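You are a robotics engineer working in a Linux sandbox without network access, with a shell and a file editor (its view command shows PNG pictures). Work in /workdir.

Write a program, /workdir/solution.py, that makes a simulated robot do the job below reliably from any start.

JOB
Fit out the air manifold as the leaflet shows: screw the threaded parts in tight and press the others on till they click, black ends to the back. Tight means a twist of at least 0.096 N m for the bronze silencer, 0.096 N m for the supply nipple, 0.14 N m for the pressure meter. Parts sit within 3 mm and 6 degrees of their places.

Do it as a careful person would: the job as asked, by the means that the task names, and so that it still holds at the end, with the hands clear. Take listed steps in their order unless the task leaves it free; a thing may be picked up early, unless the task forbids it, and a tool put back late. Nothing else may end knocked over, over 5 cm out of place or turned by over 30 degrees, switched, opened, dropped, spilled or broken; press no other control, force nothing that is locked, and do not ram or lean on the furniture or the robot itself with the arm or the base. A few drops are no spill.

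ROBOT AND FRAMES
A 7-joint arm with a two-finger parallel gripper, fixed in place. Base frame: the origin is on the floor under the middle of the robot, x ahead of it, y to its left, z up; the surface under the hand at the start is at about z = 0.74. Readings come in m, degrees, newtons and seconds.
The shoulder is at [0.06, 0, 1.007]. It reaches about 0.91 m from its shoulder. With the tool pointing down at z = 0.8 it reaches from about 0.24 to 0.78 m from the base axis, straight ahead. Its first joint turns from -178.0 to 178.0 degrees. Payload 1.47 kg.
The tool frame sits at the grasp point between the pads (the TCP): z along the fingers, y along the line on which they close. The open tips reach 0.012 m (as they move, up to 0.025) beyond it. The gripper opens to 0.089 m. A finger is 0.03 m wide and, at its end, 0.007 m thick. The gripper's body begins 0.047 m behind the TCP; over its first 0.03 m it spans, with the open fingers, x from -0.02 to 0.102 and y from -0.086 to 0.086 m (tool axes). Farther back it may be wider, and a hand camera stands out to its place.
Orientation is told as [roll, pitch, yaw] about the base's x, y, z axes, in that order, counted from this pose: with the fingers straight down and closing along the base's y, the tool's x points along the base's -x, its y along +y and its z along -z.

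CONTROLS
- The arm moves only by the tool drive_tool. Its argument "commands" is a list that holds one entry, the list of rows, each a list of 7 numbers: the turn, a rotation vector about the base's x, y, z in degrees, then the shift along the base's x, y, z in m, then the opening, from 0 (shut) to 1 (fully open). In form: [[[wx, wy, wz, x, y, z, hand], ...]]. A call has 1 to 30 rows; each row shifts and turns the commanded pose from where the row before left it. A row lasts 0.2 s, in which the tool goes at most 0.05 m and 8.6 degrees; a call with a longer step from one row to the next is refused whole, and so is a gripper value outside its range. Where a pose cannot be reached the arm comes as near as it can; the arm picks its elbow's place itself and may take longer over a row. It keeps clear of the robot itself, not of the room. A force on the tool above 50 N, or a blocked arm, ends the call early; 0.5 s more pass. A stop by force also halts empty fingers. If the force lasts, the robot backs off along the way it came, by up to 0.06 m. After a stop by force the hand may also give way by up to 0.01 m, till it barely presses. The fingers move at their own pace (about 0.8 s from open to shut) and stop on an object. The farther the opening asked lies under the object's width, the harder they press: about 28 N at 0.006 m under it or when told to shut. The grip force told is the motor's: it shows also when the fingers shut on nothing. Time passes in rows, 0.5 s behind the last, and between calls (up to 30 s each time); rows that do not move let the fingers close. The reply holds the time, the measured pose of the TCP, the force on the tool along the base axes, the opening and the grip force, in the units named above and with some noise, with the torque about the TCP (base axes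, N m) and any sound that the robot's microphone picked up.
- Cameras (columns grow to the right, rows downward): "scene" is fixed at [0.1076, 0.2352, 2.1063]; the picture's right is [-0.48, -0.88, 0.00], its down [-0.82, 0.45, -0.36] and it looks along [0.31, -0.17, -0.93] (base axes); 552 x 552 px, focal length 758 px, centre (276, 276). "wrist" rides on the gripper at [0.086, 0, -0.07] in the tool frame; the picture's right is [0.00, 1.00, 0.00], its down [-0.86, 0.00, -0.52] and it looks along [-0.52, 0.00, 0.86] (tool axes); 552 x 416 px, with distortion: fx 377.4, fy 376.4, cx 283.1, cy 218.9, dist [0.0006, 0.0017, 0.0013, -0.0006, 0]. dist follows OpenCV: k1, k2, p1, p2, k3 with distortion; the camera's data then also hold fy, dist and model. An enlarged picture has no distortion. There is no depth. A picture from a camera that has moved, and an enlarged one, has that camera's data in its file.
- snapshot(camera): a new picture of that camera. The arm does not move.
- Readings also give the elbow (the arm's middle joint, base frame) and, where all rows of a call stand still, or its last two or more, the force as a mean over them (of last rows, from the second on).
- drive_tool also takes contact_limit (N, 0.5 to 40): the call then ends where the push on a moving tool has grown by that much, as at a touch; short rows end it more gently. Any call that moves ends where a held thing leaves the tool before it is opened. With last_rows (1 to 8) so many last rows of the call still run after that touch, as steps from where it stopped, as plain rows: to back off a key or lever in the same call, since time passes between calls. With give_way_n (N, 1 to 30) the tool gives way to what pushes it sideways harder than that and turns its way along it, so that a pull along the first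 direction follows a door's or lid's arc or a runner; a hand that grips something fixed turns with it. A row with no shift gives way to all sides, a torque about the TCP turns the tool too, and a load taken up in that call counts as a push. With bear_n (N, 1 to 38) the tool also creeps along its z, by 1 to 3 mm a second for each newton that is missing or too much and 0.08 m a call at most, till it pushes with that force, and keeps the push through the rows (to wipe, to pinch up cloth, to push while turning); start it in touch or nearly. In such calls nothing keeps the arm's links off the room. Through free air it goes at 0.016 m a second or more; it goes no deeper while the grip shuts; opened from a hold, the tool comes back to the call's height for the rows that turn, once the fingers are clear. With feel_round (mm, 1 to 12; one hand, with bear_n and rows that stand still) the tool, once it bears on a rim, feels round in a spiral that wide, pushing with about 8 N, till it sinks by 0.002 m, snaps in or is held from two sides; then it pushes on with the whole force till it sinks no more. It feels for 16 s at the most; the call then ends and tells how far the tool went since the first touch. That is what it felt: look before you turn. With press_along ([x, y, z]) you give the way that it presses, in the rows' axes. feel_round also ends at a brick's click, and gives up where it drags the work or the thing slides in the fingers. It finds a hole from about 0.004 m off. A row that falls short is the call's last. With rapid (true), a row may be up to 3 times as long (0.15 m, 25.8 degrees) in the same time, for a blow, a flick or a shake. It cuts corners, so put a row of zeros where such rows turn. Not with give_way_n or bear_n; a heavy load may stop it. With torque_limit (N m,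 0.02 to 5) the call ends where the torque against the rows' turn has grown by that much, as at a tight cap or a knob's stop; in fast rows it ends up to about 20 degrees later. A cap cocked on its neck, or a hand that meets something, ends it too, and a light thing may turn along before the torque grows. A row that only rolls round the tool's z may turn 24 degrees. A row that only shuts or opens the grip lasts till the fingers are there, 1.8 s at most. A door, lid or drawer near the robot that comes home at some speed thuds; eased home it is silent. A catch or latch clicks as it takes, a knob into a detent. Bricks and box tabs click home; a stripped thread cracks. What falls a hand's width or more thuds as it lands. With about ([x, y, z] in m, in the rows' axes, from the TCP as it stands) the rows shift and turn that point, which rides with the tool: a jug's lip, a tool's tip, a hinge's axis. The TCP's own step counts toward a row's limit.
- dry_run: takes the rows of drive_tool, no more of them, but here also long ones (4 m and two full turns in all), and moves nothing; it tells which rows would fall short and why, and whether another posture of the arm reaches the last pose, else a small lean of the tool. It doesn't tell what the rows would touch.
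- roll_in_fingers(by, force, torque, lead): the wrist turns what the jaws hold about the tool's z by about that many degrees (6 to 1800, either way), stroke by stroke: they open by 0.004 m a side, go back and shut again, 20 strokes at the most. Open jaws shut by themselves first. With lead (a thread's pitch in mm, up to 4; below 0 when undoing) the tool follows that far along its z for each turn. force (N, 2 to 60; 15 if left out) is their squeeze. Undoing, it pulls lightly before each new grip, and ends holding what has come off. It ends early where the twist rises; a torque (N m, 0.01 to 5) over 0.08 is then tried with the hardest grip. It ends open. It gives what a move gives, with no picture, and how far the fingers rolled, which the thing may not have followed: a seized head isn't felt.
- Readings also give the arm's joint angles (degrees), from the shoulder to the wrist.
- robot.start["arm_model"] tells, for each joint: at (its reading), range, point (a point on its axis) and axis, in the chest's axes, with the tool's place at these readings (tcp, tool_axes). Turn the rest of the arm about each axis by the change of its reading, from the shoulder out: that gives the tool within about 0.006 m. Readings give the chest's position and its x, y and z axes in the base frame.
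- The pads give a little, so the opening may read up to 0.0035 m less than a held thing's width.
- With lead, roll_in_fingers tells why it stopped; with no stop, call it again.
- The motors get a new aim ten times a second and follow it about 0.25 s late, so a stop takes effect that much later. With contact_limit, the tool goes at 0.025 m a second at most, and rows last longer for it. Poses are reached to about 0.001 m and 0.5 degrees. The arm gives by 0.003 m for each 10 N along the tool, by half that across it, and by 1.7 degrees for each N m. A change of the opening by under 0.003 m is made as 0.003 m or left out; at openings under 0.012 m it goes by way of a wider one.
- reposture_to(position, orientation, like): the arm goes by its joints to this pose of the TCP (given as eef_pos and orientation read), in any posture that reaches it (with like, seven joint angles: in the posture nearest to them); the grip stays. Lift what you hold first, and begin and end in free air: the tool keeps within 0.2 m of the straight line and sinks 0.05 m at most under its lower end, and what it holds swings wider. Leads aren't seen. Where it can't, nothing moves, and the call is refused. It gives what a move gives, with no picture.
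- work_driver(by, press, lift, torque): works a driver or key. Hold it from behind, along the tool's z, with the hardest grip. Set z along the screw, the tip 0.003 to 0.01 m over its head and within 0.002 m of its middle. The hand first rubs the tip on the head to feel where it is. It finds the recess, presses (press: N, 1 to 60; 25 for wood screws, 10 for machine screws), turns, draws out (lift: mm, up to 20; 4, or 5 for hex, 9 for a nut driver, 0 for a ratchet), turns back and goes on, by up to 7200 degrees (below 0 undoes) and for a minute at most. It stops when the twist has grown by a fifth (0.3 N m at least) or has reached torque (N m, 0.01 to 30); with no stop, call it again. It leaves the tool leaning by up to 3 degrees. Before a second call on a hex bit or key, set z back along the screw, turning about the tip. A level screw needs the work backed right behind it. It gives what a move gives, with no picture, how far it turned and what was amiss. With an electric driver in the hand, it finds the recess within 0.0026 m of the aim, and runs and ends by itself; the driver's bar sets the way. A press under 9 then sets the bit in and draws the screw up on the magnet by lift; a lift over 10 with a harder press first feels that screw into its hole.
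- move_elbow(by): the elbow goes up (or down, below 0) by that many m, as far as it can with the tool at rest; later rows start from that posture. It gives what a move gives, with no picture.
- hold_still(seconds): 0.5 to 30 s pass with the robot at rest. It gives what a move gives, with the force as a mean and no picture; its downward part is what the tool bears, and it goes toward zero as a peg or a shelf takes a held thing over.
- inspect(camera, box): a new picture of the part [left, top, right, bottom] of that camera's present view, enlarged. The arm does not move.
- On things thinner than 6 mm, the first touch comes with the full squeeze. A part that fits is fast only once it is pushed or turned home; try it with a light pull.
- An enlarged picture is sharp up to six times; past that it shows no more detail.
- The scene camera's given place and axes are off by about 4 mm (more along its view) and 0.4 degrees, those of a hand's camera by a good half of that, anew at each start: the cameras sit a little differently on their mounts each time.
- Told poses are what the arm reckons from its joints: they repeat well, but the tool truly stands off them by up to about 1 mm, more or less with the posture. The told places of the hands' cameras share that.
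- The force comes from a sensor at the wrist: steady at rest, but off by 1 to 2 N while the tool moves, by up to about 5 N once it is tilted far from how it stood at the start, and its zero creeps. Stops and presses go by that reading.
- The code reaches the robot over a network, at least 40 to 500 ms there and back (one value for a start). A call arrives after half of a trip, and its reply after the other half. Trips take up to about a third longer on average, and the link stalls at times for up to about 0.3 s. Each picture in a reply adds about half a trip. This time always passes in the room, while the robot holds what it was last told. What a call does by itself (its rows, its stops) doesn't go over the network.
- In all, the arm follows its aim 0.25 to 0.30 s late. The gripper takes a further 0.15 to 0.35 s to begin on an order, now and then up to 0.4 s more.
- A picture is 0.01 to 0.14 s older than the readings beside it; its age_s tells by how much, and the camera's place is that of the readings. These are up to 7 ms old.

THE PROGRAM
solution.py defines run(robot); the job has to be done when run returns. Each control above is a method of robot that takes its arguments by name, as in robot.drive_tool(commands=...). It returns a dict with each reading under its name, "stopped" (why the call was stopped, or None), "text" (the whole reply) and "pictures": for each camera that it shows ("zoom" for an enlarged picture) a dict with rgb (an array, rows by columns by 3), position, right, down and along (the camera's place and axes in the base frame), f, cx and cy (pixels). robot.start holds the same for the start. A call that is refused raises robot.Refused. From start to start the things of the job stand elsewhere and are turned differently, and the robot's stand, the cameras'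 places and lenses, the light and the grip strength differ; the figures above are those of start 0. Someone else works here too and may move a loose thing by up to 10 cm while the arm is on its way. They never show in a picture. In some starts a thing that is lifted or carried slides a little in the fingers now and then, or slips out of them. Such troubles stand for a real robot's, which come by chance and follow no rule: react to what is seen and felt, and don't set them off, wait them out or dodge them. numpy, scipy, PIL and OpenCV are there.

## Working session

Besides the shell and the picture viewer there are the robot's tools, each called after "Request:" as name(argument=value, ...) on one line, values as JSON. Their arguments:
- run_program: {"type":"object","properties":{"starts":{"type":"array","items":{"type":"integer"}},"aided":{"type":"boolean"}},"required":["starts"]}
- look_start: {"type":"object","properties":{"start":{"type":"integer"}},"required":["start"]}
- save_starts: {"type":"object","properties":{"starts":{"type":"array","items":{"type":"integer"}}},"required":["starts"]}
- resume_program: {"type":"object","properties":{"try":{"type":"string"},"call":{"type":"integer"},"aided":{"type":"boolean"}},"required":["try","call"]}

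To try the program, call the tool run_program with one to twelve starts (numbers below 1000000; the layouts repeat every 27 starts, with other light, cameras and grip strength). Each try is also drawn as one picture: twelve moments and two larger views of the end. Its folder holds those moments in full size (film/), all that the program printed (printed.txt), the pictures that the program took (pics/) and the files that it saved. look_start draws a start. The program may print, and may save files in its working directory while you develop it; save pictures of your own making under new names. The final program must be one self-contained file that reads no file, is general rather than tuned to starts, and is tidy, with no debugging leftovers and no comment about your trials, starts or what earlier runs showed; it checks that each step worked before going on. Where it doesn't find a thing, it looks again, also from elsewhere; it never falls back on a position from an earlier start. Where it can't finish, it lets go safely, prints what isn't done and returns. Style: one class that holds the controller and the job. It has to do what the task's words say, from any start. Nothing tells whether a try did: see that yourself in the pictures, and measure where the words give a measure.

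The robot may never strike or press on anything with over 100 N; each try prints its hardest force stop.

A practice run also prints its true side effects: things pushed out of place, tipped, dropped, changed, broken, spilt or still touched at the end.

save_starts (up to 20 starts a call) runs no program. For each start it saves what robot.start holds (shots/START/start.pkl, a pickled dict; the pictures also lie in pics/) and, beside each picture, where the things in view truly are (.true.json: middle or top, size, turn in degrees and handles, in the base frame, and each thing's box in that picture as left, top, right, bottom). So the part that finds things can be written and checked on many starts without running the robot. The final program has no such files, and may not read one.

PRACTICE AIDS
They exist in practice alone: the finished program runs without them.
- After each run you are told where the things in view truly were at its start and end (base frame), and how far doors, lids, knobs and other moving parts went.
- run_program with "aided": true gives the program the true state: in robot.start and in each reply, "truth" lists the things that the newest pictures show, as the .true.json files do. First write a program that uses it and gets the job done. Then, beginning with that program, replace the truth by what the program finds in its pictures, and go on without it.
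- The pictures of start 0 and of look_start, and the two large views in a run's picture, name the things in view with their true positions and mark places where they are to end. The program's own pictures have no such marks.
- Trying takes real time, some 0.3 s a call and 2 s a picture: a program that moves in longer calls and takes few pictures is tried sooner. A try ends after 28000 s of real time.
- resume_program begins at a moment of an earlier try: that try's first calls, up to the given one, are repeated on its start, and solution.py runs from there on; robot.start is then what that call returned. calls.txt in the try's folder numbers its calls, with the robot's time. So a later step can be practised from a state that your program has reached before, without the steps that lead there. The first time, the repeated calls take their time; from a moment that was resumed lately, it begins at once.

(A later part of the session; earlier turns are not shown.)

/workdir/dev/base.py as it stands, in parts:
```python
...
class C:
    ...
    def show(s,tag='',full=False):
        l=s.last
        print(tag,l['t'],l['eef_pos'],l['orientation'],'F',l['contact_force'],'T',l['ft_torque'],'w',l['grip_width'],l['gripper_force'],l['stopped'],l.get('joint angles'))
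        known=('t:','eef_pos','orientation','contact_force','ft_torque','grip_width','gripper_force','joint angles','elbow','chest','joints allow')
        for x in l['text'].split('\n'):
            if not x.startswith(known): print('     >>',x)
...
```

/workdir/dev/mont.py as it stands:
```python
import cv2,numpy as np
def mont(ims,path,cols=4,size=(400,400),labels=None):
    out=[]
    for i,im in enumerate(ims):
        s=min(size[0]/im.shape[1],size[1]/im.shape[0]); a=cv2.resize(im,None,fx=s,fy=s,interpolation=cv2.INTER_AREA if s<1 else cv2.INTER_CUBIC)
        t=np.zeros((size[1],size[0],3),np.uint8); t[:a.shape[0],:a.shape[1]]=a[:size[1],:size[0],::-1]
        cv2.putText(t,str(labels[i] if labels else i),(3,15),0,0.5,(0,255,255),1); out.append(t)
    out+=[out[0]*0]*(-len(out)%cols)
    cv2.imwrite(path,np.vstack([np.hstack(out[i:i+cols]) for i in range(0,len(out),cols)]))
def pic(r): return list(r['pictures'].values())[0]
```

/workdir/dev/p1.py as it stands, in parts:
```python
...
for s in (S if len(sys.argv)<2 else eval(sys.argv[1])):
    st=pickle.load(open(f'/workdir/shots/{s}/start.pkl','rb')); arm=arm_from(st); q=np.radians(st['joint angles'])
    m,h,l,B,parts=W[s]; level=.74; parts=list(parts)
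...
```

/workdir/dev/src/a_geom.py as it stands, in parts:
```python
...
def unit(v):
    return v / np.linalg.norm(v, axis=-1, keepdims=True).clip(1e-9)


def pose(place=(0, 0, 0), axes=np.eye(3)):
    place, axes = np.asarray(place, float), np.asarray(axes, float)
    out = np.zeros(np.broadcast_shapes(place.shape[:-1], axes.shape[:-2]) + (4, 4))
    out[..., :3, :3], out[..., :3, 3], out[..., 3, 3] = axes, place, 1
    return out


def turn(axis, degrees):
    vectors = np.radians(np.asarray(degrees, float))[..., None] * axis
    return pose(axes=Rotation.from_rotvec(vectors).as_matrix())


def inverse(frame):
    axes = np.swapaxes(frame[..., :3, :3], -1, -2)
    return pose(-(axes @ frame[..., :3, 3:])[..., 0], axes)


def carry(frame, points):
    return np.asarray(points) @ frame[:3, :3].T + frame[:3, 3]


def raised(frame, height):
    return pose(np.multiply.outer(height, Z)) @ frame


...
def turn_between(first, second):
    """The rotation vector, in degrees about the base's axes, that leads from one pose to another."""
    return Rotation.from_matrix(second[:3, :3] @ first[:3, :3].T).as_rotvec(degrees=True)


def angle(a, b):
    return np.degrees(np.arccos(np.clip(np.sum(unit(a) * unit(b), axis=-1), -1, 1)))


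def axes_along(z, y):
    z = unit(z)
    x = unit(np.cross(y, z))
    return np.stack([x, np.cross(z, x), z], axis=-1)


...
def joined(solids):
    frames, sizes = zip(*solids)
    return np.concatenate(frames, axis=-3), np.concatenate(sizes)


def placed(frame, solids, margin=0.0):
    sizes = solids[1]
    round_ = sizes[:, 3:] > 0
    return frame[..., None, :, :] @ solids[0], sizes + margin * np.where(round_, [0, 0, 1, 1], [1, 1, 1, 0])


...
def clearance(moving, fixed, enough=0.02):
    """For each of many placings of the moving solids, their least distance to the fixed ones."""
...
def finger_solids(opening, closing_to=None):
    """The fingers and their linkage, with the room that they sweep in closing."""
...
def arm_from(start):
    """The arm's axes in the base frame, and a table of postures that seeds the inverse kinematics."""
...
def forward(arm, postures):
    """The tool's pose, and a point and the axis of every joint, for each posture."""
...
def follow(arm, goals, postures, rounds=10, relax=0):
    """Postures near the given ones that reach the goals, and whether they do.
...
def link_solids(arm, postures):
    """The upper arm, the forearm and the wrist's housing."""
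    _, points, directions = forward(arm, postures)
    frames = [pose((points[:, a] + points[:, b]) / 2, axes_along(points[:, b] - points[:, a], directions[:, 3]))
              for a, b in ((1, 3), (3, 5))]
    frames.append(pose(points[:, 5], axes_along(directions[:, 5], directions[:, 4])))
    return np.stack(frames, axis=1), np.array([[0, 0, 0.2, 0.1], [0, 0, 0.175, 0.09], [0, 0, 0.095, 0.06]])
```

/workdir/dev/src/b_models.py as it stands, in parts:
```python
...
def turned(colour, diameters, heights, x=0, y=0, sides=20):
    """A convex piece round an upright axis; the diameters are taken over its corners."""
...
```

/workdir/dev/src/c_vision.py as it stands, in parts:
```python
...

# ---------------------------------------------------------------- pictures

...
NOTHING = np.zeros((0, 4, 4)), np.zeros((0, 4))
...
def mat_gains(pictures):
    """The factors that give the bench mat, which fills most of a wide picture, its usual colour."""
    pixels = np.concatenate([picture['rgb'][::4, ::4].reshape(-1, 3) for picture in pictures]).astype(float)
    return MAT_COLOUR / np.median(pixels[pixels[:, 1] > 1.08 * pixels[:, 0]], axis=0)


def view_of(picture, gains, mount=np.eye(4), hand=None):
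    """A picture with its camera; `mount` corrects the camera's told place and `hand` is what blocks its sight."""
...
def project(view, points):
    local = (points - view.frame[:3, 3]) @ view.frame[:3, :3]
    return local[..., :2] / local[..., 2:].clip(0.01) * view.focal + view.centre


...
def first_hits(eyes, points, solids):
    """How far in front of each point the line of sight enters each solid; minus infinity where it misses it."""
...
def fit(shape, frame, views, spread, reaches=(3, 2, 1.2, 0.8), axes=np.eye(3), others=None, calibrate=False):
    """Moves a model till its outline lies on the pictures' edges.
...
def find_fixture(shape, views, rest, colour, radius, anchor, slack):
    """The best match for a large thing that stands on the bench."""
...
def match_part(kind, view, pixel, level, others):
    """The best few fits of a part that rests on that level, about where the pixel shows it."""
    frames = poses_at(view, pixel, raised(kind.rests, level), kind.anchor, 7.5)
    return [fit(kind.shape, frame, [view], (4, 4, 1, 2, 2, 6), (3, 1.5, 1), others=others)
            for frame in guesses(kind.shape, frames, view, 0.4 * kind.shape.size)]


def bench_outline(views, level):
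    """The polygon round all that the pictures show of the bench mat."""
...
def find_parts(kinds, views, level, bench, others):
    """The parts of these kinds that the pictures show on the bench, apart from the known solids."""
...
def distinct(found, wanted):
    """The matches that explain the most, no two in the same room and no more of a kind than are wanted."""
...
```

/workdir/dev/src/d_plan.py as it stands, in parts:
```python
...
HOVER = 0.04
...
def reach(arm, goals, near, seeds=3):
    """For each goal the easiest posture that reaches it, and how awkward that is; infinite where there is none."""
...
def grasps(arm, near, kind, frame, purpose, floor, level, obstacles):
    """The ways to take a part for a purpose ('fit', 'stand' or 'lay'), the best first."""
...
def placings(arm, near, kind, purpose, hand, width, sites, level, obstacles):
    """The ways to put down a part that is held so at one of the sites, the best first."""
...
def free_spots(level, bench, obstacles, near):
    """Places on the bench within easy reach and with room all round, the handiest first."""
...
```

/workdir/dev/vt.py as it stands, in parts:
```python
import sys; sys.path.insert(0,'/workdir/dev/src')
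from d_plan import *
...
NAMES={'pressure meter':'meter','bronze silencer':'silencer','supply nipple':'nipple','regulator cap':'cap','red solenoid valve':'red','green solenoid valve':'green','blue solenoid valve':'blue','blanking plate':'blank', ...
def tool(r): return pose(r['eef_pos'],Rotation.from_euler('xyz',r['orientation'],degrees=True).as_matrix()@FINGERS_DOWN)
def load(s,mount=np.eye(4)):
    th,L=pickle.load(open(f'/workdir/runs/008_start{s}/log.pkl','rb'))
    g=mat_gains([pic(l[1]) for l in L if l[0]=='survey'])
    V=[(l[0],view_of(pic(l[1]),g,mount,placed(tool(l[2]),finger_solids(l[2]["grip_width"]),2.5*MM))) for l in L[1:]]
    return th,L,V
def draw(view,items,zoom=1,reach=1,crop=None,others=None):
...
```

```bash
cd /workdir/dev; cat > src/e_job.py <<'EOF'
from d_plan import *
import time, pickle  #D
#---


# ---------------------------------------------------------------- the job

SURVEY = [(0.45, -0.36), (0.7, -0.36), (0.68, 0), (0.45, 0), (0.45, 0.36), (0.7, 0.36)]
THREAD_PITCH = 1.5


class ManifoldJob:
    """Drives the robot through the leaflet's steps. A RuntimeError is a setback after which the step is tried anew."""

    def __init__(self, robot):
        self.robot, self.arm, self.lens = robot, arm_from(robot.start), robot.start['pictures']['wrist']
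        self.note(robot.start)
        self.aim, self.opening, self.held = self.tool, FULL_OPENING, None
        self.gains, self.mount, self.level = np.ones(3), np.eye(4), 0.74
        self.fixtures, self.loose, self.fitted = NOTHING, [], []
        self.manifold = self.holder = self.bench = None

    def trace(self, *words):  #D
        print(f"{self.reply['t']:7.1f}", *[np.round(w, 2).tolist() if isinstance(w, (np.ndarray, float)) else w for w in words])  #D

    def keep(self, tag, view, *items):  #D
        pass  #D

    # ------------------------------------------------------------ moving

    def note(self, reply):
        axes = Rotation.from_euler('xyz', reply['orientation'], degrees=True).as_matrix() @ FINGERS_DOWN
        self.reply, self.tool = reply, pose(reply['eef_pos'], axes)
        self.posture, self.width = np.radians(reply['joint angles']), reply['grip_width']
        known = ('t:', 'eef_pos', 'orientation', 'contact_force', 'ft_torque', 'grip_width', 'gripper_force', 'joint angles', 'elbow', 'chest', 'joints allow', 'mean force')  #D
        extra = [line for line in reply['text'].split('\n') if not line.startswith(known) and 'as much as was asked' not in line]  #D
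        if extra and reply['t'] > 0: self.trace('   >>', extra, 'F', reply['contact_force'], 'w', reply['grip_width'], 'z', reply['eef_pos'][2])  #D

    def drive(self, *goals, stride=0.025, **options):
        """Moves straight from goal to goal. Returns whether the move was stopped."""
        rows, start, hand = [], self.aim, self.opening / FULL_OPENING
        for goal in goals:
            shift, twist = goal[:3, 3] - start[:3, 3], turn_between(start, goal)
            count = int(max(np.linalg.norm(shift) / stride, np.linalg.norm(twist) / 6)) + 1
            rows += [[*twist / count, *shift / count, hand]] * count + [[0] * 6 + [hand]]
            start = goal
        self.note(self.robot.drive_tool(commands=[np.array(rows).tolist()], **options))
        if self.reply['stopped']:
            way = unit(goal[:3, 3] - self.aim[:3, 3])
            goal = pose(way * (way @ (self.tool[:3, 3] - goal[:3, 3]))) @ goal
        self.aim = goal
        return bool(self.reply['stopped'])

    def set_fingers(self, opening):
        self.opening = min(opening, FULL_OPENING)
        self.note(self.robot.drive_tool(commands=[[[0] * 6 + [float(self.opening / FULL_OPENING)]]]))

    def settle(self, goal):
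        """Comes to rest at a pose. The joints stick a little, so it comes from one side each time and corrects its aim."""
        run_up, aim = pose(3 * MM * unit(np.cross(Z, goal[:3, 3])) + 5 * MM * Z), goal
        for _ in range(4):
            self.drive(run_up @ aim, aim)
            miss = ((goal - self.tool) @ [0, 0, 0.03, 1])[:3]
            if np.hypot(*miss[:2]) < 0.25 * MM:
                break
            aim = goal @ inverse(self.tool) @ aim
        self.trace('   settled', _ + 1, miss / MM, turn_between(self.tool, goal))  #D

    def obstacles(self, apart=None, margin=1.5 * MM):
        return joined([self.fixtures] + [placed(part.frame, part.kind.shape.solids) for part in self.fitted if part is not apart]
                      + [placed(part.frame, part.kind.shape.solids, margin) for part in self.loose if part is not apart])

    def room(self, postures):
        """How far the arm, the hand and its load stay from all that is known, and from whatever may lie on the bench."""
        hand = [PALM, finger_solids(self.width)]
        if self.held:
            hand.append(placed(inverse(self.held.hand), self.held.kind.shape.solids))
        world = joined([self.obstacles(), box(250, 2000, -2000, 2000, 0, self.level / MM + 30)])
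        return np.minimum(clearance(placed(forward(self.arm, postures)[0], joined(hand)), world, 0.03),
                          clearance(link_solids(self.arm, postures), world, 0.03))

    def route(self, posture):
        """Postures that lead to the given one with room to spare, over the lowest arch that does."""
        ends = np.array([self.posture, posture])
        tools, room = forward(self.arm, ends)[0], self.room(ends)
        arches = [(first, last) for first in (0, 0.04, 0.09, 0.16, 0.27) for last in (0, 0.04, 0.09, 0.16, 0.27)]
        for inward in (0.3, 1.2):
            for lifts in np.array(sorted(arches, key=sum)):
                tops = raised(tools, lifts)
                tops[:, :2, 3] *= 1 - inward * lifts[:, None]
                corners = [ends[0], *follow(self.arm, tops, ends)[0][lifts > 0], ends[1]]
                path = np.concatenate([np.linspace(a, b, int(np.abs(a - b).max() / 0.06) + 6) for a, b in zip(corners, corners[1:])])
                distances = np.linalg.norm(forward(self.arm, path)[0][:, None, :3, 3] - tools[:, :3, 3], axis=2)
                if np.all(self.room(path) > np.minimum(0.025, (room + 0.3 * distances).min(axis=1)) - 2 * MM):
                    return corners
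        raise RuntimeError('no free way for the arm')

    def travel(self, posture, goal):
        """Goes by the joints to a pose, in that posture."""
        corners = self.route(posture)
        stops = np.concatenate([np.linspace(a, b, int(np.abs(a - b)[:6].max() / 1.2) + 2)[1:] for a, b in zip(corners, corners[1:])])
        for stop, tool in zip(stops, [*forward(self.arm, stops)[0][:-1], goal]):
            orientation = Rotation.from_matrix(tool[:3, :3] @ FINGERS_DOWN).as_euler('xyz', degrees=True)
            self.note(self.robot.reposture_to(position=tool[:3, 3].tolist(), orientation=orientation.tolist(),
                                              like=np.degrees(stop).tolist()))
            self.aim = self.tool if self.reply['stopped'] else tool
            if np.abs(self.posture - stop).max() > 0.2: self.trace('   POSTURE OFF', np.degrees(stop), np.degrees(self.posture - stop))  #D
            self.check_hold()
            if self.reply['stopped']:
                raise RuntimeError('the arm was stopped on its way')
        self.note(self.robot.hold_still(seconds=0.5))

    def check_hold(self):
        if self.held and self.width < self.held.width - 6 * MM:
            raise RuntimeError(f'the {self.held.kind.name} slipped out of the fingers')

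    # ------------------------------------------------------------ looking

    def face(self, target, distance, tilts=(15, 30), away=None, above=0):
        """Points the wrist camera at a target, if possible from another side than `away`.

        The target shows `above` degrees over the picture's middle, where the fingers don't hide it."""
        tilt, side, roll = np.array(np.meshgrid(tilts, np.arange(0, 360, 45), np.arange(0, 360, 45))).reshape(3, -1)
        sights = pose(target) @ turn(Z, side) @ turn(Y, tilt) @ turn(Z, roll) @ pose(distance * Z, FINGERS_DOWN)
        goals = sights @ turn(X, -above) @ inverse(pose(CAMERA_PLACE, CAMERA_AXES))
        postures, costs = reach(self.arm, goals, self.posture, 2)
        costs += 0.2 * np.abs(postures - self.posture).sum(axis=1) + 0.01 * tilt
        if away is not None:
            costs += 0.1 * (40 - angle(sights[:, :3, 2], away)).clip(0)
        costs += np.where(self.room(postures) < 0.02, np.inf, 0)
        costs += 5 * (first_hits(sights[:, :3, 3], np.tile(target + 0.02 * Z, (len(sights), 1)), self.fixtures).max(axis=1) > 0)
        best = costs.argmin()
        if np.isinf(costs[best]):
            raise RuntimeError('no place to look from')
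        self.travel(postures[best], goals[best])
        return sights[best, :3, 2]

    def fingers(self):
        return placed(self.tool, finger_solids(self.width + 5 * MM * bool(self.held)), 2.5 * MM)

    def snapshot(self):
        return self.robot.snapshot(camera='wrist')['pictures']['wrist'], self.fingers()

    def views(self, shots):
        return [view_of(picture, self.gains, self.mount, hand) for picture, hand in shots]

    def close_up(self, point, radius):
        """An enlarged view of the room round a point."""
        local = carry(inverse(self.tool @ pose(CAMERA_PLACE, CAMERA_AXES) @ self.mount), point)
        centre = self.lens['f'] * local[:2] / local[2] + [self.lens['cx'], self.lens['cy']]
        half, size = self.lens['f'] * radius / local[2], np.array(self.lens['rgb'].shape[1::-1])
        corners = np.append((centre - half).clip(0, size - 70), (centre + half).clip(70, size))
        picture = self.robot.inspect(camera='wrist', box=corners.astype(int).tolist())['pictures']['zoom']
        return view_of(picture, self.gains, self.mount, self.fingers())

    def shots_of(self, places, distance):
        shots = []
        for x, y in places:
            try:
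                self.face(np.array([x, y, self.level]), distance, (0, 15, 30))
                shots.append(self.snapshot())
            except RuntimeError:
                continue
        return shots

    def survey(self):
        """Finds the leaflet, the manifold and the holder, corrects the camera's told place, and lists the parts."""
        scene = self.robot.start['pictures']['scene']
        scene = view_of(scene, mat_gains([scene]))
        leaflet = find_fixture(LEAFLET, [scene], raised(LEAFLET_LEAN, self.level), 'white', 0.09, LEAFLET.middle, 0.12)
        self.fixtures = placed(leaflet.frame @ inverse(LEAFLET_LEAN), LEAFLET_SOLIDS, 0.03)
        self.fixtures = joined([self.fixtures, box(250, 2000, -2000, 2000, 0, self.level / MM + 60)])
        shots = self.shots_of(SURVEY, 0.42)
        self.gains = mat_gains([picture for picture, _ in shots])
        views = self.views(shots)
        manifold = find_fixture(MANIFOLD, views, pose((self.level + 0.036) * Z), 'green', 4 * MM, np.array([-19, 21, 0]) * MM, 0.01)
        holder = find_fixture(HOLDER, views, pose((self.level + 0.018) * Z), 'white', 35 * MM, np.zeros(3), 0.06)
        close = []
        for fixture in (manifold, holder):
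            sight = None
            for _ in range(2):
                sight = self.face(fixture.frame[:3, 3], 0.27, away=sight)
                close.append(self.snapshot())
        manifold = fit(MANIFOLD, manifold.frame, self.views(shots + close), (3, 3, 3, 0.2, 0.2, 1), (3, 2, 1.2, 0.8, 0.8), calibrate=True)
        self.mount, self.manifold, self.level = manifold.mount, manifold.frame, manifold.frame[2, 3] - 0.036
        views = self.views(shots + close)
        holder = fit(HOLDER, holder.frame, views, (5, 5, 9, 0.2, 0.2, 1), (6, 3, 2, 1.2, 0.8))
        leaflet = fit(LEAFLET, leaflet.frame, views + [scene], (9, 9, 3, 0.3, 0.3, 3), (15, 9, 6, 4))
        self.holder, self.bench = holder.frame, bench_outline(views + [scene], self.level)
        self.fixtures = joined([placed(self.manifold, MANIFOLD_SOLIDS), placed(self.holder, HOLDER_SOLIDS),
                                placed(leaflet.frame @ inverse(LEAFLET_LEAN), LEAFLET_SOLIDS, 6 * MM)])
        self.trace('fixtures', manifold.share, holder.share, leaflet.share, self.manifold[:3, 3] / MM, self.holder[:3, 3] / MM, 'mount', self.mount[:3, 3] / MM)  #D
        found = find_parts(KINDS.values(), views[:len(shots)], self.level, self.bench, self.fixtures)
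        self.loose = [Record(kind=match.kind, frame=match.frame, floor=self.level, known=False)
                      for match in distinct(found, [name for name, _, _ in STEPS])]
        self.trace('found', len(self.loose))  #D

    def hunt(self, kind, near):
        """Searches for a part of that kind, first about the given point."""
        grid = np.array([(x, y) for x in (0.36, 0.54, 0.72) for y in np.arange(-0.6, 0.61, 0.2)])
        for place in [near[:2], *grid[np.argsort(np.linalg.norm(grid - near[:2], axis=1))]]:
            views = self.views(self.shots_of([place], 0.33))
            for match in distinct(find_parts([kind], views, self.level, self.bench, self.obstacles()), [kind.name] * 3):
                part = Record(kind=kind, frame=match.frame, floor=self.level, known=False)
                self.loose.append(part)
                if self.study(part):
                    return part
        raise RuntimeError(f'no {kind.name} was found')

    def forget(self, part):
        self.loose = [other for other in self.loose if other is not part]

    def study(self, part):
        """Finds a part's pose anew in close views from two sides. A part that isn't there is struck off the list."""
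        kind, shape, others = part.kind, part.kind.shape, self.obstacles(part, 0)
        middle, sight, views, frames = carry(part.frame, shape.middle), None, [], [part.frame]
        for _ in range(2):
            sight = self.face(middle, 0.21, (15, 30, 45), sight, above=9)
            views.append(self.close_up(middle, 0.6 * shape.size + 0.02))
            pixel = project(views[-1], carry(part.frame, kind.anchor))
            frames += [match.frame for match in match_part(kind, views[-1], pixel, part.floor, others)]
        resting = [fit(shape, frame, views, (3, 3, 0.7, 1, 1, 5), others=others) for frame in frames]
        leaning = [fit(shape, match.frame, views, (5, 5, 5, 15, 15, 10), (4, 3, 2, 1.2, 0.8), others=others) for match in resting]
        resting, leaning = (max(matches, key=lambda match: match.gain) for matches in (resting, leaning))
        best = leaning if leaning.share > resting.share + 0.08 else resting
        self.trace('study', kind.name, 'shares', resting.share, leaning.share, 'tilt', angle(best.frame[:3, 2], Z), 'at', carry(best.frame, shape.middle) / MM, 'low', (carry(best.frame, shape.corners)[:, 2].min() - part.floor) / MM)  #D
        for view in views: self.keep('study', view, (shape, best.frame))  #D
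        part.frame, part.known = best.frame, best.share > 0.45
        if not part.known:
            self.forget(part)
        return part.known

    def locate(self, kind):
        """A loose part of that kind whose pose is known."""
        near = self.tool[:3, 3]
        for part in sorted((part for part in self.loose if part.kind is kind), key=lambda part: not part.known):
            near = part.frame[:3, 3]
            if part.known or self.study(part):
                return part
            break
        return self.hunt(kind, near)

    # ------------------------------------------------------------ handling

    def sites(self, kind, purpose, seat, obstacles, near):
        if purpose == 'fit':
            return seat[None]
        if purpose == 'stand' and kind.stem:
            return self.holder @ pose(np.pad(WIDE_HOLES if kind.torque else NARROW_HOLES, ((0, 0), (0, 1))) * MM)
        return free_spots(self.level, self.bench, obstacles, near)

    def best_placing(self, kind, purpose, hand, width, near, sites, obstacles):
        """Where to put down a part that is held so, with an eye on the grasp that has to follow."""
        options = placings(self.arm, near, kind, purpose, hand, width, sites, self.level, obstacles)[:10]
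        for option in options if purpose != 'fit' else []:
            onward = grasps(self.arm, option.posture, kind, option.frame, 'stand' if purpose == 'lay' else 'fit',
                            sites[option.site, 2, 3], self.level, obstacles)
            option.cost += onward[0].cost if onward else 20
            if onward and purpose == 'stand':
                return option
        return min(options, key=lambda option: option.cost, default=None)

    def plan(self, part, seat, lays):
        """The next move for a part: fitting it if it stands, else standing it up, else laying it where that can be done."""
        kind, obstacles, best = part.kind, self.obstacles(part), None
        for purpose, charge in (('fit', 0), ('stand', 4), ('lay', 6 + 4 * lays)):
            options = grasps(self.arm, self.posture, kind, part.frame, purpose, part.floor, self.level, obstacles)
            sites = self.sites(kind, purpose, seat, obstacles, part.frame[:3, 3]) if options else None
            tried = 0
            for grasp in options[:25]:
                if tried == (3 if purpose == 'fit' else 1) or best and charge + grasp.cost > best.cost:
                    break
                placing = self.best_placing(kind, purpose, grasp.hand, grasp.width, grasp.posture, sites, obstacles)
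                if placing:
                    tried, cost = tried + 1, charge + grasp.cost + placing.cost
                    if not best or cost < best.cost:
                        best = Record(purpose=purpose, grasp=grasp, placing=placing, site=sites[placing.site], cost=cost)
        if not best:
            raise RuntimeError(f'no way to take the {kind.name}')
        self.trace('plan', kind.name, best.purpose, 'w', best.grasp.width / MM, 'theta', angle(best.grasp.hand[:3, 2], -Z), 'lean', angle((part.frame @ best.grasp.hand)[:3, 2], -Z), 'costs', best.grasp.cost, best.placing.cost, 'early', best.placing.early / MM)  #D
        return best

    def pick(self, part, grasp):
        """Takes a part and lifts it, after a last look from just above."""
        kind, shape = part.kind, part.kind.shape
        part.known = False
        self.set_fingers(grasp.opening)
        self.travel(grasp.posture, raised(part.frame @ grasp.hand, HOVER))
        view = self.close_up(carry(part.frame, shape.middle), 0.6 * shape.size + 0.012)
        match = fit(shape, part.frame, [view], (2, 2, 0.4, 0.5, 0.5, 4), others=self.obstacles(part, 0))
        self.trace('   hover share', match.share, 'shift', (match.frame - part.frame)[:3, 3] / MM, turn_between(part.frame, match.frame))  #D
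        self.keep('hover', view, (shape, match.frame))  #D
        if match.share < 0.42:
            raise RuntimeError(f'the {kind.name} is not where it was')
        goal = pose((match.frame @ grasp.hand)[:3, 3], (part.frame @ grasp.hand)[:3, :3]) if kind.round and abs(part.frame[2, 2]) > 0.97 else match.frame @ grasp.hand
        part.frame = match.frame
        self.drive(raised(goal, 0.032))
        if self.drive(goal, stride=0.005, contact_limit=6) and self.tool[2, 3] > goal[2, 3] + 2.5 * MM:
            raise RuntimeError('the hand met something on its way down')
        self.trace('   down', (self.tool - goal)[:3, 3] / MM, self.reply['stopped'], self.reply['contact_force'])  #D
        self.set_fingers(0)
        self.trace('   grip', self.width / MM, self.reply['contact_force'])  #D
        if not -5 * MM < self.width - grasp.width < 3 * MM:
            self.set_fingers(grasp.opening)
            raise RuntimeError(f'the fingers missed the {kind.name}')
        self.forget(part)
        self.held = Record(kind=kind, hand=inverse(part.frame) @ self.tool, width=self.width)
        self.drive(raised(self.aim, HOVER), stride=0.012)
        self.check_hold()

    def see_held(self, site, fixture):
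        """Finds how the part sits in the fingers and, in the same picture, where the site lies."""
        held, shape = self.held, self.held.kind.shape
        frame = self.tool @ inverse(held.hand)
        view = self.close_up((carry(frame, shape.middle) + site[:3, 3]) / 2, 0.035 + 0.4 * shape.size)
        axes = self.tool[:3, :3]
        steady = fit(shape, frame, [view], (1, 1.5, 0.5, 3, 3, 5), axes=axes)
        slid = fit(shape, frame, [view], (6, 1.5, 6, 4, 20, 8), (8, 5, 3, 2, 1.2, 0.8), axes=axes)
        match = slid if slid.share > steady.share + 0.08 else steady
        change = inverse(self.tool) @ match.frame, inverse(held.hand)  #D
        self.trace('   held shares', steady.share, slid.share, 'shift', (change[0] - change[1])[:3, 3] / MM, 'turn', turn_between(*change[::-1]), 'slid-steady', axes.T @ (slid.frame - steady.frame)[:3, 3] / MM)  #D
        held.hand, items = inverse(match.frame) @ self.tool, [(shape, match.frame)]
        if fixture:
            others = joined([placed(part.frame, part.kind.shape.solids, MM) for part in self.fitted + [Record(kind=held.kind, frame=match.frame)]])
            local = fit(*fixture, [view], (1.5, 1.5, 0.7, 0.1, 0.1, 0.3), (2, 1.2, 0.8), others=others)
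            moved = local.frame @ inverse(fixture[1]) @ site
            self.trace('   site share', local.share, (moved - site)[:3, 3] / MM)  #D
            site, items = moved, items + [(fixture[0], local.frame)]
        self.keep('held', view, *items)  #D
        return site

    def aligned(self, kind, frame):
        """The tool's pose that puts the held part at that pose; a round part keeps the way it is turned."""
        now = self.tool @ inverse(self.held.hand)
        if kind.round and frame[2, 2] > 0.99:
            frame = pose(frame[:3, 3], axes_along(frame[:3, 2], now[:3, 1]))
        return frame @ self.held.hand

    def let_go(self, frame, floor, into):
        held, self.held = self.held, None
        self.set_fingers(self.width + 8 * MM)
        self.drive(raised(self.aim, HOVER), stride=0.012)
        into.append(Record(kind=held.kind, frame=frame, floor=floor, known=True))

    def put_down(self, move):
        """Leaves the held part on the bench, or in a hole of the holder."""
        kind, placing = self.held.kind, move.placing
        in_holder = move.purpose == 'stand' and kind.stem > 0
        self.travel(placing.posture, raised(placing.frame @ self.held.hand, 0.028))
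        site = self.see_held(move.site, (HOLDER, self.holder) if in_holder else None)
        frame = site @ inverse(move.site) @ placing.frame
        goal = self.aligned(kind, frame)
        if in_holder:
            self.settle(raised(goal, kind.stem + 4 * MM))
            stopped = self.drive(raised(self.aim, placing.early - kind.stem - 4 * MM), stride=0.002, contact_limit=3)
            self.trace('   hole', stopped, 'tip z', (self.tool - goal)[2, 3] / MM - kind.stem / MM, 'off', (self.tool - goal)[:2, 3] / MM, self.reply['contact_force'])  #D
            if self.tool[2, 3] - goal[2, 3] > kind.stem - 2 * MM:
                self.keep('miss', self.close_up(site[:3, 3], 0.03), (kind.shape, self.tool @ inverse(self.held.hand)), (HOLDER, site @ inverse(move.site) @ self.holder))  #D
                self.note(self.robot.drive_tool(commands=[[[0] * 7] * 3], bear_n=3, feel_round=3, press_along=[0, 0, -1]))
                self.aim = self.tool
                self.trace('   felt', 'tip z', (self.tool - goal)[2, 3] / MM - kind.stem / MM, 'off', (self.tool - goal)[:2, 3] / MM, self.reply['contact_force'])  #D
        else:
            self.drive(raised(goal, 0.012))
            stopped = self.drive(raised(goal, -2 * MM), stride=0.002, contact_limit=3)
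            self.trace('   bench', stopped, (self.tool - goal)[:3, 3] / MM, self.reply['contact_force'])  #D
        self.let_go(goal @ inverse(self.held.hand), site[2, 3], self.loose)

    def install(self, move):
        kind, placing = self.held.kind, move.placing
        start = {'cap': 12 * MM}.get(kind.name, kind.stem or 7 * MM)
        self.travel(placing.posture, raised(placing.frame @ self.held.hand, start + 0.02))
        site = self.see_held(move.site, (MANIFOLD, self.manifold))
        goal = self.aligned(kind, site)
        self.settle(raised(goal, start + 4 * MM))
        state = lambda: ('height', (self.tool - goal)[2, 3] / MM, 'off', (self.tool - goal)[:2, 3] / MM, self.reply['contact_force'], self.reply['ft_torque'], self.width / MM)  #D
        stopped = self.drive(raised(self.aim, -start - 5 * MM), stride=0.002, contact_limit=4)
        self.trace('   touch', stopped, *state())  #D
        self.keep('touch', self.close_up(site[:3, 3], 0.04), (kind.shape, self.tool @ inverse(self.held.hand)))  #D
        if kind.torque:
            for _ in range(5):
                self.note(self.robot.roll_in_fingers(by=1800, lead=THREAD_PITCH, torque=1.5 * kind.torque))
                self.trace('   rolled', *state())  #D
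                if self.reply['stopped']:
                    break
        else:
            self.note(self.robot.drive_tool(commands=[[[0] * 7] * 3], bear_n=32, feel_round=3))
            self.trace('   pressed', *state())  #D
        self.aim = self.tool
        self.let_go(site, site[2, 3], self.fitted)
        view = self.close_up(site[:3, 3], 0.05)  #D
        self.keep('done', view, (kind.shape, site))  #D

    # ------------------------------------------------------------ the steps

    def do_step(self, name, x, y):
        kind, seat, lays = KINDS[name], self.manifold @ pose([x * MM, y * MM, 0]), 0
        for _ in range(10):
            try:
                part = self.locate(kind)
                move = self.plan(part, seat, lays)
                self.pick(part, move.grasp)
                if move.purpose == 'fit':
                    self.install(move)
                    return True
                lays += move.purpose == 'lay'
                self.put_down(move)
            except (RuntimeError, self.robot.Refused) as setback:
                print(f'{name}: {setback}')
                if self.held:
                    self.check_hold_or_drop()
                self.drive(raised(self.aim, HOVER))
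        return False

    def check_hold_or_drop(self):
        self.held = None
        self.set_fingers(0.05)

    def run(self, steps=STEPS):
        self.survey()
        for step in steps:
            self.trace('=====', step, 'cpu', time.process_time())  #D
            if not self.do_step(*step):
                print(f'not done: the {step[0]}')


def run(robot):
    ManifoldJob(robot).run()
EOF
cat > devrun.py <<'EOF'
import sys,os; sys.path.insert(0,'/workdir/dev/src')
import e_job
from e_job import *
import traceback
class Dev(ManifoldJob):
    n=0
    def keep(self,tag,view,*items):
        self.n+=1; os.makedirs('k',exist_ok=True)
        t=self.reply['t']
        pickle.dump((Record(**{**vars(view),'rgb':np.uint8(view.rgb.clip(0,255)+.5)}),[([k for k,v in {**MODELS,'M':MANIFOLD,'H':HOLDER}.items() if v is s][0],f) for s,f in items],self.tool),open(f'k/{t:07.1f}_{self.n:03d}_{tag}.pkl','wb'))
def go(robot,steps=None,patch=None,cls=Dev):
    sys.stdout=open('out.txt','w',buffering=1)
    s=int(os.getcwd().split('start')[-1])
    job=cls(robot); job.number=s
    if patch: patch(job,s)
    try:
        job.run(*([[STEPS[i] for i in (steps(s) if callable(steps) else steps)]] if steps is not None else []))
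    except Exception: traceback.print_exc(file=sys.stdout)
    job.trace('END cpu',time.process_time())
EOF
cat > kv.py <<'EOF'
# usage: kv.py cols size file-or-glob...
from vt import *
import glob
def show(files,cols=4,size=380,out='/workdir/tmp/a.png',dots=True):
    ims=[];lab=[]
    for f in files:
        v,items,T=pickle.load(open(f,'rb')); v.rgb=np.float32(v.rgb)
        im=draw(v,[({**MODELS,'M':MANIFOLD,'H':HOLDER}[n],fr) for n,fr in items] if dots else [])
        h,w=im.shape[:2]; m=max(h,w); im=cv2.copyMakeBorder(im,0,m-h,0,m-w,0)
        ims.append(im); lab.append(f.split('start')[1].split('/')[0]+' '+f.split('/')[-1][:-4].lstrip('0'))
    mont(ims,out,cols,(size,size),lab)
if __name__=='__main__':
    show([f for g in sys.argv[3:] for f in sorted(glob.glob(g))],int(sys.argv[1]),abs(int(sys.argv[2])),dots=int(sys.argv[2])>0)
EOF
cat > /workdir/solution.py <<'EOF'
import sys; sys.path.insert(0,'/workdir/dev')
import devrun
def run(robot):
    devrun.go(robot, lambda s: {1:[0,4,8],3:[4,8,6],11:[0,9,12],14:[3,1],23:[12,5],24:[0,4,8]}[s])
EOF
python -c "
import devrun; print(devrun.STEPS)"
```

```text
[('meter', -30, 122), ('silencer', 37, -110), ('silencer', -37, -110), ('nipple', 0, -141), ('cap', 34, 120), ('red', 20, 63), ('green', 20, 21), ('blue', 20, -21), ('blank', 20, -63), ('fitting', -38, 63), ('fitting', -38, 21), ('fitting', -38, -21), ('stopper', -38, -63)]
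```

Request:
run_program(starts=[1,3,11,14,23,24], aided=true)

```text
start 1: the program ran to its end; ended at 254 s after 139 calls; force stops 0; side effects: none; picture: runs/009_start1/film.png
truly, at the start (base frame, m): red solenoid valve middle [0.64, 0.372, 0.752], turned 102.0 degrees; green solenoid valve middle [0.491, 0.026, 0.752], turned -95.0 degrees; blue solenoid valve middle [0.707, 0.101, 0.752], turned -12.0 degrees; blanking plate middle [0.482, 0.139, 0.749], turned -145.0 degrees; hose fitting middle [0.584, -0.45, 0.748], turned -15.0 degrees; hose fitting middle [0.414, 0.008, 0.748], turned 35.0 degrees; hose fitting middle [0.85, -0.251, 0.748], turned 142.0 degrees; port stopper middle [0.488, -0.151, 0.748], turned -33.0 degrees; bronze silencer middle [0.714, -0.066, 0.749], turned -102.0 degrees; bronze silencer middle [0.708, -0.121, 0.749], turned -21.0 degrees; supply nipple middle [0.75, -0.193, 0.75], turned -178.0 degrees; pressure meter middle [0.577, -0.148, 0.759], turned -25.0 degrees; regulator cap middle [0.705, 0.275, 0.752], turned -125.0 degrees
truly, at the end (base frame, m): red solenoid valve middle [0.64, 0.372, 0.752], turned 102.0 degrees; green solenoid valve middle [0.491, 0.026, 0.752], turned -95.0 degrees; blue solenoid valve middle [0.707, 0.101, 0.752], turned -12.0 degrees; blanking plate middle [0.635, -0.013, 0.785], turned -90.0 degrees; hose fitting middle [0.584, -0.45, 0.748], turned -15.0 degrees; hose fitting middle [0.414, 0.008, 0.748], turned 35.0 degrees; hose fitting middle [0.85, -0.251, 0.748], turned 142.0 degrees; port stopper middle [0.488, -0.151, 0.748], turned -33.0 degrees; bronze silencer middle [0.714, -0.066, 0.749], turned -102.0 degrees; bronze silencer middle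 [0.708, -0.121, 0.749], turned -21.0 degrees; supply nipple middle [0.75, -0.193, 0.75], turned -178.0 degrees; pressure meter middle [0.585, 0.172, 0.786], turned -20.0 degrees; regulator cap middle [0.648, 0.17, 0.788], turned -132.0 degrees; valve block leaflet middle [0.889, 0.099, 0.873], turned -81.0 degrees

start 3: the program ran to its end; ended at 208 s after 134 calls; force stops 0; side effects: none; picture: runs/009_start3/film.png
truly, at the start (base frame, m): red solenoid valve middle [0.497, 0.188, 0.752], turned -8.0 degrees; green solenoid valve middle [0.428, 0.334, 0.752], turned -36.0 degrees; blue solenoid valve middle [0.478, 0.529, 0.752], turned 52.0 degrees; blanking plate middle [0.61, 0.327, 0.749], turned 125.0 degrees; hose fitting middle [0.545, -0.157, 0.748], turned -26.0 degrees; hose fitting middle [0.483, -0.019, 0.748], turned -151.0 degrees; hose fitting middle [0.405, -0.184, 0.748], turned 48.0 degrees; port stopper middle [0.719, -0.305, 0.748], turned -98.0 degrees; bronze silencer middle [0.39, -0.112, 0.749], turned -50.0 degrees; bronze silencer middle [0.647, -0.095, 0.749], turned -24.0 degrees; supply nipple middle [0.758, -0.097, 0.75], turned -32.0 degrees; pressure meter middle [0.729, 0.007, 0.759], turned -97.0 degrees; regulator cap middle [0.721, 0.227, 0.752], turned 76.0 degrees
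truly, at the end (base frame, m): red solenoid valve middle [0.497, 0.188, 0.752], turned -8.0 degrees; green solenoid valve middle [0.635, 0.121, 0.801], turned -90.0 degrees; blue solenoid valve middle [0.478, 0.529, 0.752], turned 52.0 degrees; blanking plate middle [0.635, 0.037, 0.785], turned -90.0 degrees; hose fitting middle [0.545, -0.157, 0.748], turned -26.0 degrees; hose fitting middle [0.483, -0.019, 0.748], turned -151.0 degrees; hose fitting middle [0.405, -0.184, 0.748], turned 48.0 degrees; port stopper middle [0.719, -0.305, 0.748], turned -98.0 degrees; bronze silencer middle [0.647, -0.095, 0.749], turned -24.0 degrees; supply nipple middle [0.758, -0.097, 0.75], turned -32.0 degrees; pressure meter middle [0.729, 0.007, 0.759], turned -97.0 degrees; regulator cap middle [0.648, 0.22, 0.788], turned 69.0 degrees; valve block leaflet middle [0.903, 0.115, 0.873], turned -89.0 degrees

start 11: the program ran to its end; ended at 454 s after 230 calls; force stops 0; side effects: none; picture: runs/009_start11/film.png
truly, at the start (base frame, m): red solenoid valve middle [0.602, 0.286, 0.752], turned 176.0 degrees; green solenoid valve middle [0.369, 0.284, 0.752], turned -172.0 degrees; blue solenoid valve middle [0.535, 0.508, 0.752], turned -78.0 degrees; blanking plate middle [0.836, 0.285, 0.749], turned -110.0 degrees; hose fitting middle [0.468, -0.091, 0.748], turned 54.0 degrees; hose fitting middle [0.453, -0.241, 0.748], turned 151.0 degrees; hose fitting middle [0.735, -0.196, 0.748], turned -70.0 degrees; port stopper middle [0.546, -0.137, 0.748], turned 127.0 degrees; bronze silencer middle [0.55, -0.362, 0.749], turned -54.0 degrees; bronze silencer middle [0.742, -0.125, 0.749], turned 20.0 degrees; supply nipple middle [0.604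, -0.143, 0.75], turned -74.0 degrees; pressure meter middle [0.455, -0.179, 0.759], turned -30.0 degrees; regulator cap middle [0.714, 0.168, 0.752], turned -115.0 degrees
truly, at the end (base frame, m): red solenoid valve middle [0.602, 0.286, 0.752], turned 176.0 degrees; green solenoid valve middle [0.369, 0.284, 0.752], turned -172.0 degrees; blue solenoid valve middle [0.535, 0.508, 0.752], turned -78.0 degrees; blanking plate middle [0.836, 0.285, 0.749], turned -110.0 degrees; hose fitting middle [0.468, -0.091, 0.748], turned 54.0 degrees; hose fitting middle [0.453, -0.241, 0.748], turned 151.0 degrees; hose fitting middle [0.577, 0.113, 0.782], turned -64.0 degrees; port stopper middle [0.577, -0.013, 0.78], turned -25.0 degrees; bronze silencer middle [0.55, -0.362, 0.749], turned -54.0 degrees; bronze silencer middle [0.742, -0.125, 0.749], turned 20.0 degrees; supply nipple middle [0.604, -0.143, 0.75], turned -74.0 degrees; pressure meter middle [0.585, 0.172, 0.786], turned 27.0 degrees; regulator cap middle [0.714, 0.168, 0.752], turned -115.0 degrees; valve block leaflet middle [0.9, 0.025, 0.873], turned -86.0 degrees

start 14: the program ran to its end; ended at 489 s after 298 calls; force stops 0; side effects: none; picture: runs/009_start14/film.png
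truly, at the start (base frame, m): red solenoid valve middle [0.498, 0.207, 0.752], turned -180.0 degrees; green solenoid valve middle [0.469, 0.129, 0.752], turned 98.0 degrees; blue solenoid valve middle [0.628, 0.423, 0.752], turned -108.0 degrees; blanking plate middle [0.486, 0.307, 0.749], turned -126.0 degrees; hose fitting middle [0.741, -0.207, 0.748], turned -129.0 degrees; hose fitting middle [0.687, 0.025, 0.749], turned 48.0 degrees; hose fitting middle [0.478, -0.269, 0.748], turned 103.0 degrees; port stopper middle [0.746, 0.021, 0.748], turned 116.0 degrees; bronze silencer middle [0.715, -0.042, 0.749], turned 117.0 degrees; bronze silencer middle [0.736, -0.13, 0.749], turned -57.0 degrees; supply nipple middle [0.6, -0.388, 0.75], turned 55.0 degrees; pressure meter middle [0.417, 0.044, 0.759], turned -78.0 degrees; regulator cap middle [0.427, 0.399, 0.752], turned -168.0 degrees
truly, at the end (base frame, m): red solenoid valve middle [0.498, 0.207, 0.752], turned -180.0 degrees; green solenoid valve middle [0.469, 0.129, 0.752], turned 98.0 degrees; blue solenoid valve middle [0.628, 0.423, 0.752], turned -108.0 degrees; blanking plate middle [0.486, 0.307, 0.749], turned -126.0 degrees; hose fitting middle [0.741, -0.207, 0.748], turned -129.0 degrees; hose fitting middle [0.687, 0.025, 0.749], turned 48.0 degrees; hose fitting middle [0.478, -0.269, 0.748], turned 103.0 degrees; port stopper middle [0.746, 0.021, 0.748], turned 116.0 degrees; bronze silencer middle [0.472, -0.398, 0.749], turned 127.0 degrees; bronze silencer middle [0.391, -0.293, 0.749], turned -17.0 degrees; supply nipple middle [0.615, -0.041, 0.789], turned -180.0 degrees; pressure meter middle [0.417, 0.044, 0.759], turned -78.0 degrees; regulator cap middle [0.427,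 0.399, 0.752], turned -168.0 degrees

start 23: the program ran to its end; ended at 310 s after 184 calls; force stops 0; side effects: none; picture: runs/009_start23/film.png
truly, at the start (base frame, m): red solenoid valve middle [0.599, 0.363, 0.752], turned -106.0 degrees; green solenoid valve middle [0.591, 0.572, 0.752], turned -73.0 degrees; blue solenoid valve middle [0.438, 0.335, 0.752], turned 115.0 degrees; blanking plate middle [0.665, -0.039, 0.749], turned -68.0 degrees; hose fitting middle [0.642, 0.191, 0.749], turned 65.0 degrees; hose fitting middle [0.71, -0.119, 0.748], turned -70.0 degrees; hose fitting middle [0.673, -0.206, 0.748], turned 116.0 degrees; port stopper middle [0.496, -0.202, 0.748], turned 151.0 degrees; bronze silencer middle [0.467, 0.115, 0.749], turned 32.0 degrees; bronze silencer middle [0.438, 0.021, 0.749], turned 17.0 degrees; supply nipple middle [0.448, -0.085, 0.75], turned 64.0 degrees; pressure meter middle [0.801, -0.237, 0.759], turned -131.0 degrees; regulator cap middle [0.428, 0.241, 0.752], turned 176.0 degrees
truly, at the end (base frame, m): red solenoid valve middle [0.585, 0.163, 0.801], turned -90.0 degrees; green solenoid valve middle [0.591, 0.572, 0.752], turned -73.0 degrees; blue solenoid valve middle [0.438, 0.335, 0.752], turned 115.0 degrees; blanking plate middle [0.665, -0.039, 0.749], turned -68.0 degrees; hose fitting middle [0.642, 0.191, 0.749], turned 65.0 degrees; hose fitting middle [0.71, -0.119, 0.748], turned -70.0 degrees; hose fitting middle [0.673, -0.206, 0.748], turned 116.0 degrees; port stopper middle [0.525, 0.038, 0.785], turned 120.0 degrees; bronze silencer middle [0.467, 0.115, 0.749], turned 32.0 degrees; bronze silencer middle [0.438, 0.021, 0.749], turned 17.0 degrees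; supply nipple middle [0.448, -0.085, 0.75], turned 64.0 degrees; pressure meter middle [0.801, -0.237, 0.759], turned -131.0 degrees; valve block leaflet middle [0.849, 0.143, 0.873], turned -89.0 degrees

start 24: the program ran to its end; ended at 245 s after 117 calls; force stops 0; side effects: none; picture: runs/009_start24/film.png
truly, at the start (base frame, m): red solenoid valve middle [0.475, 0.135, 0.752], turned 161.0 degrees; green solenoid valve middle [0.644, 0.548, 0.752], turned 70.0 degrees; blue solenoid valve middle [0.695, 0.262, 0.752], turned -146.0 degrees; blanking plate middle [0.632, 0.421, 0.749], turned -107.0 degrees; hose fitting middle [0.469, -0.076, 0.748], turned -76.0 degrees; hose fitting middle [0.69, -0.122, 0.748], turned 123.0 degrees; hose fitting middle [0.488, -0.371, 0.748], turned 43.0 degrees; port stopper middle [0.529, 0.045, 0.748], turned -158.0 degrees; bronze silencer middle [0.713, -0.078, 0.749], turned -173.0 degrees; bronze silencer middle [0.835, -0.262, 0.749], turned -49.0 degrees; supply nipple middle [0.488, -0.144, 0.75], turned 46.0 degrees; pressure meter middle [0.601, -0.137, 0.759], turned -112.0 degrees; regulator cap middle [0.45, 0.305, 0.752], turned 164.0 degrees
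truly, at the end (base frame, m): red solenoid valve middle [0.475, 0.135, 0.752], turned 161.0 degrees; green solenoid valve middle [0.644, 0.548, 0.752], turned 70.0 degrees; blue solenoid valve middle [0.695, 0.262, 0.752], turned -146.0 degrees; blanking plate middle [0.635, -0.013, 0.785], turned -90.0 degrees; hose fitting middle [0.488, -0.371, 0.748], turned 43.0 degrees; port stopper middle [0.529, 0.045, 0.748], turned -158.0 degrees; bronze silencer middle [0.713, -0.078, 0.749], turned -173.0 degrees; bronze silencer middle [0.835, -0.262, 0.749], turned -49.0 degrees; supply nipple middle [0.488, -0.144, 0.75], turned 46.0 degrees; pressure meter middle [0.585, 0.172, 0.786], turned -105.0 degrees; regulator cap middle [0.648, 0.17, 0.788], turned 141.0 degrees; valve block leaflet middle [0.871, 0.097, 0.873], turned -93.0 degrees
```

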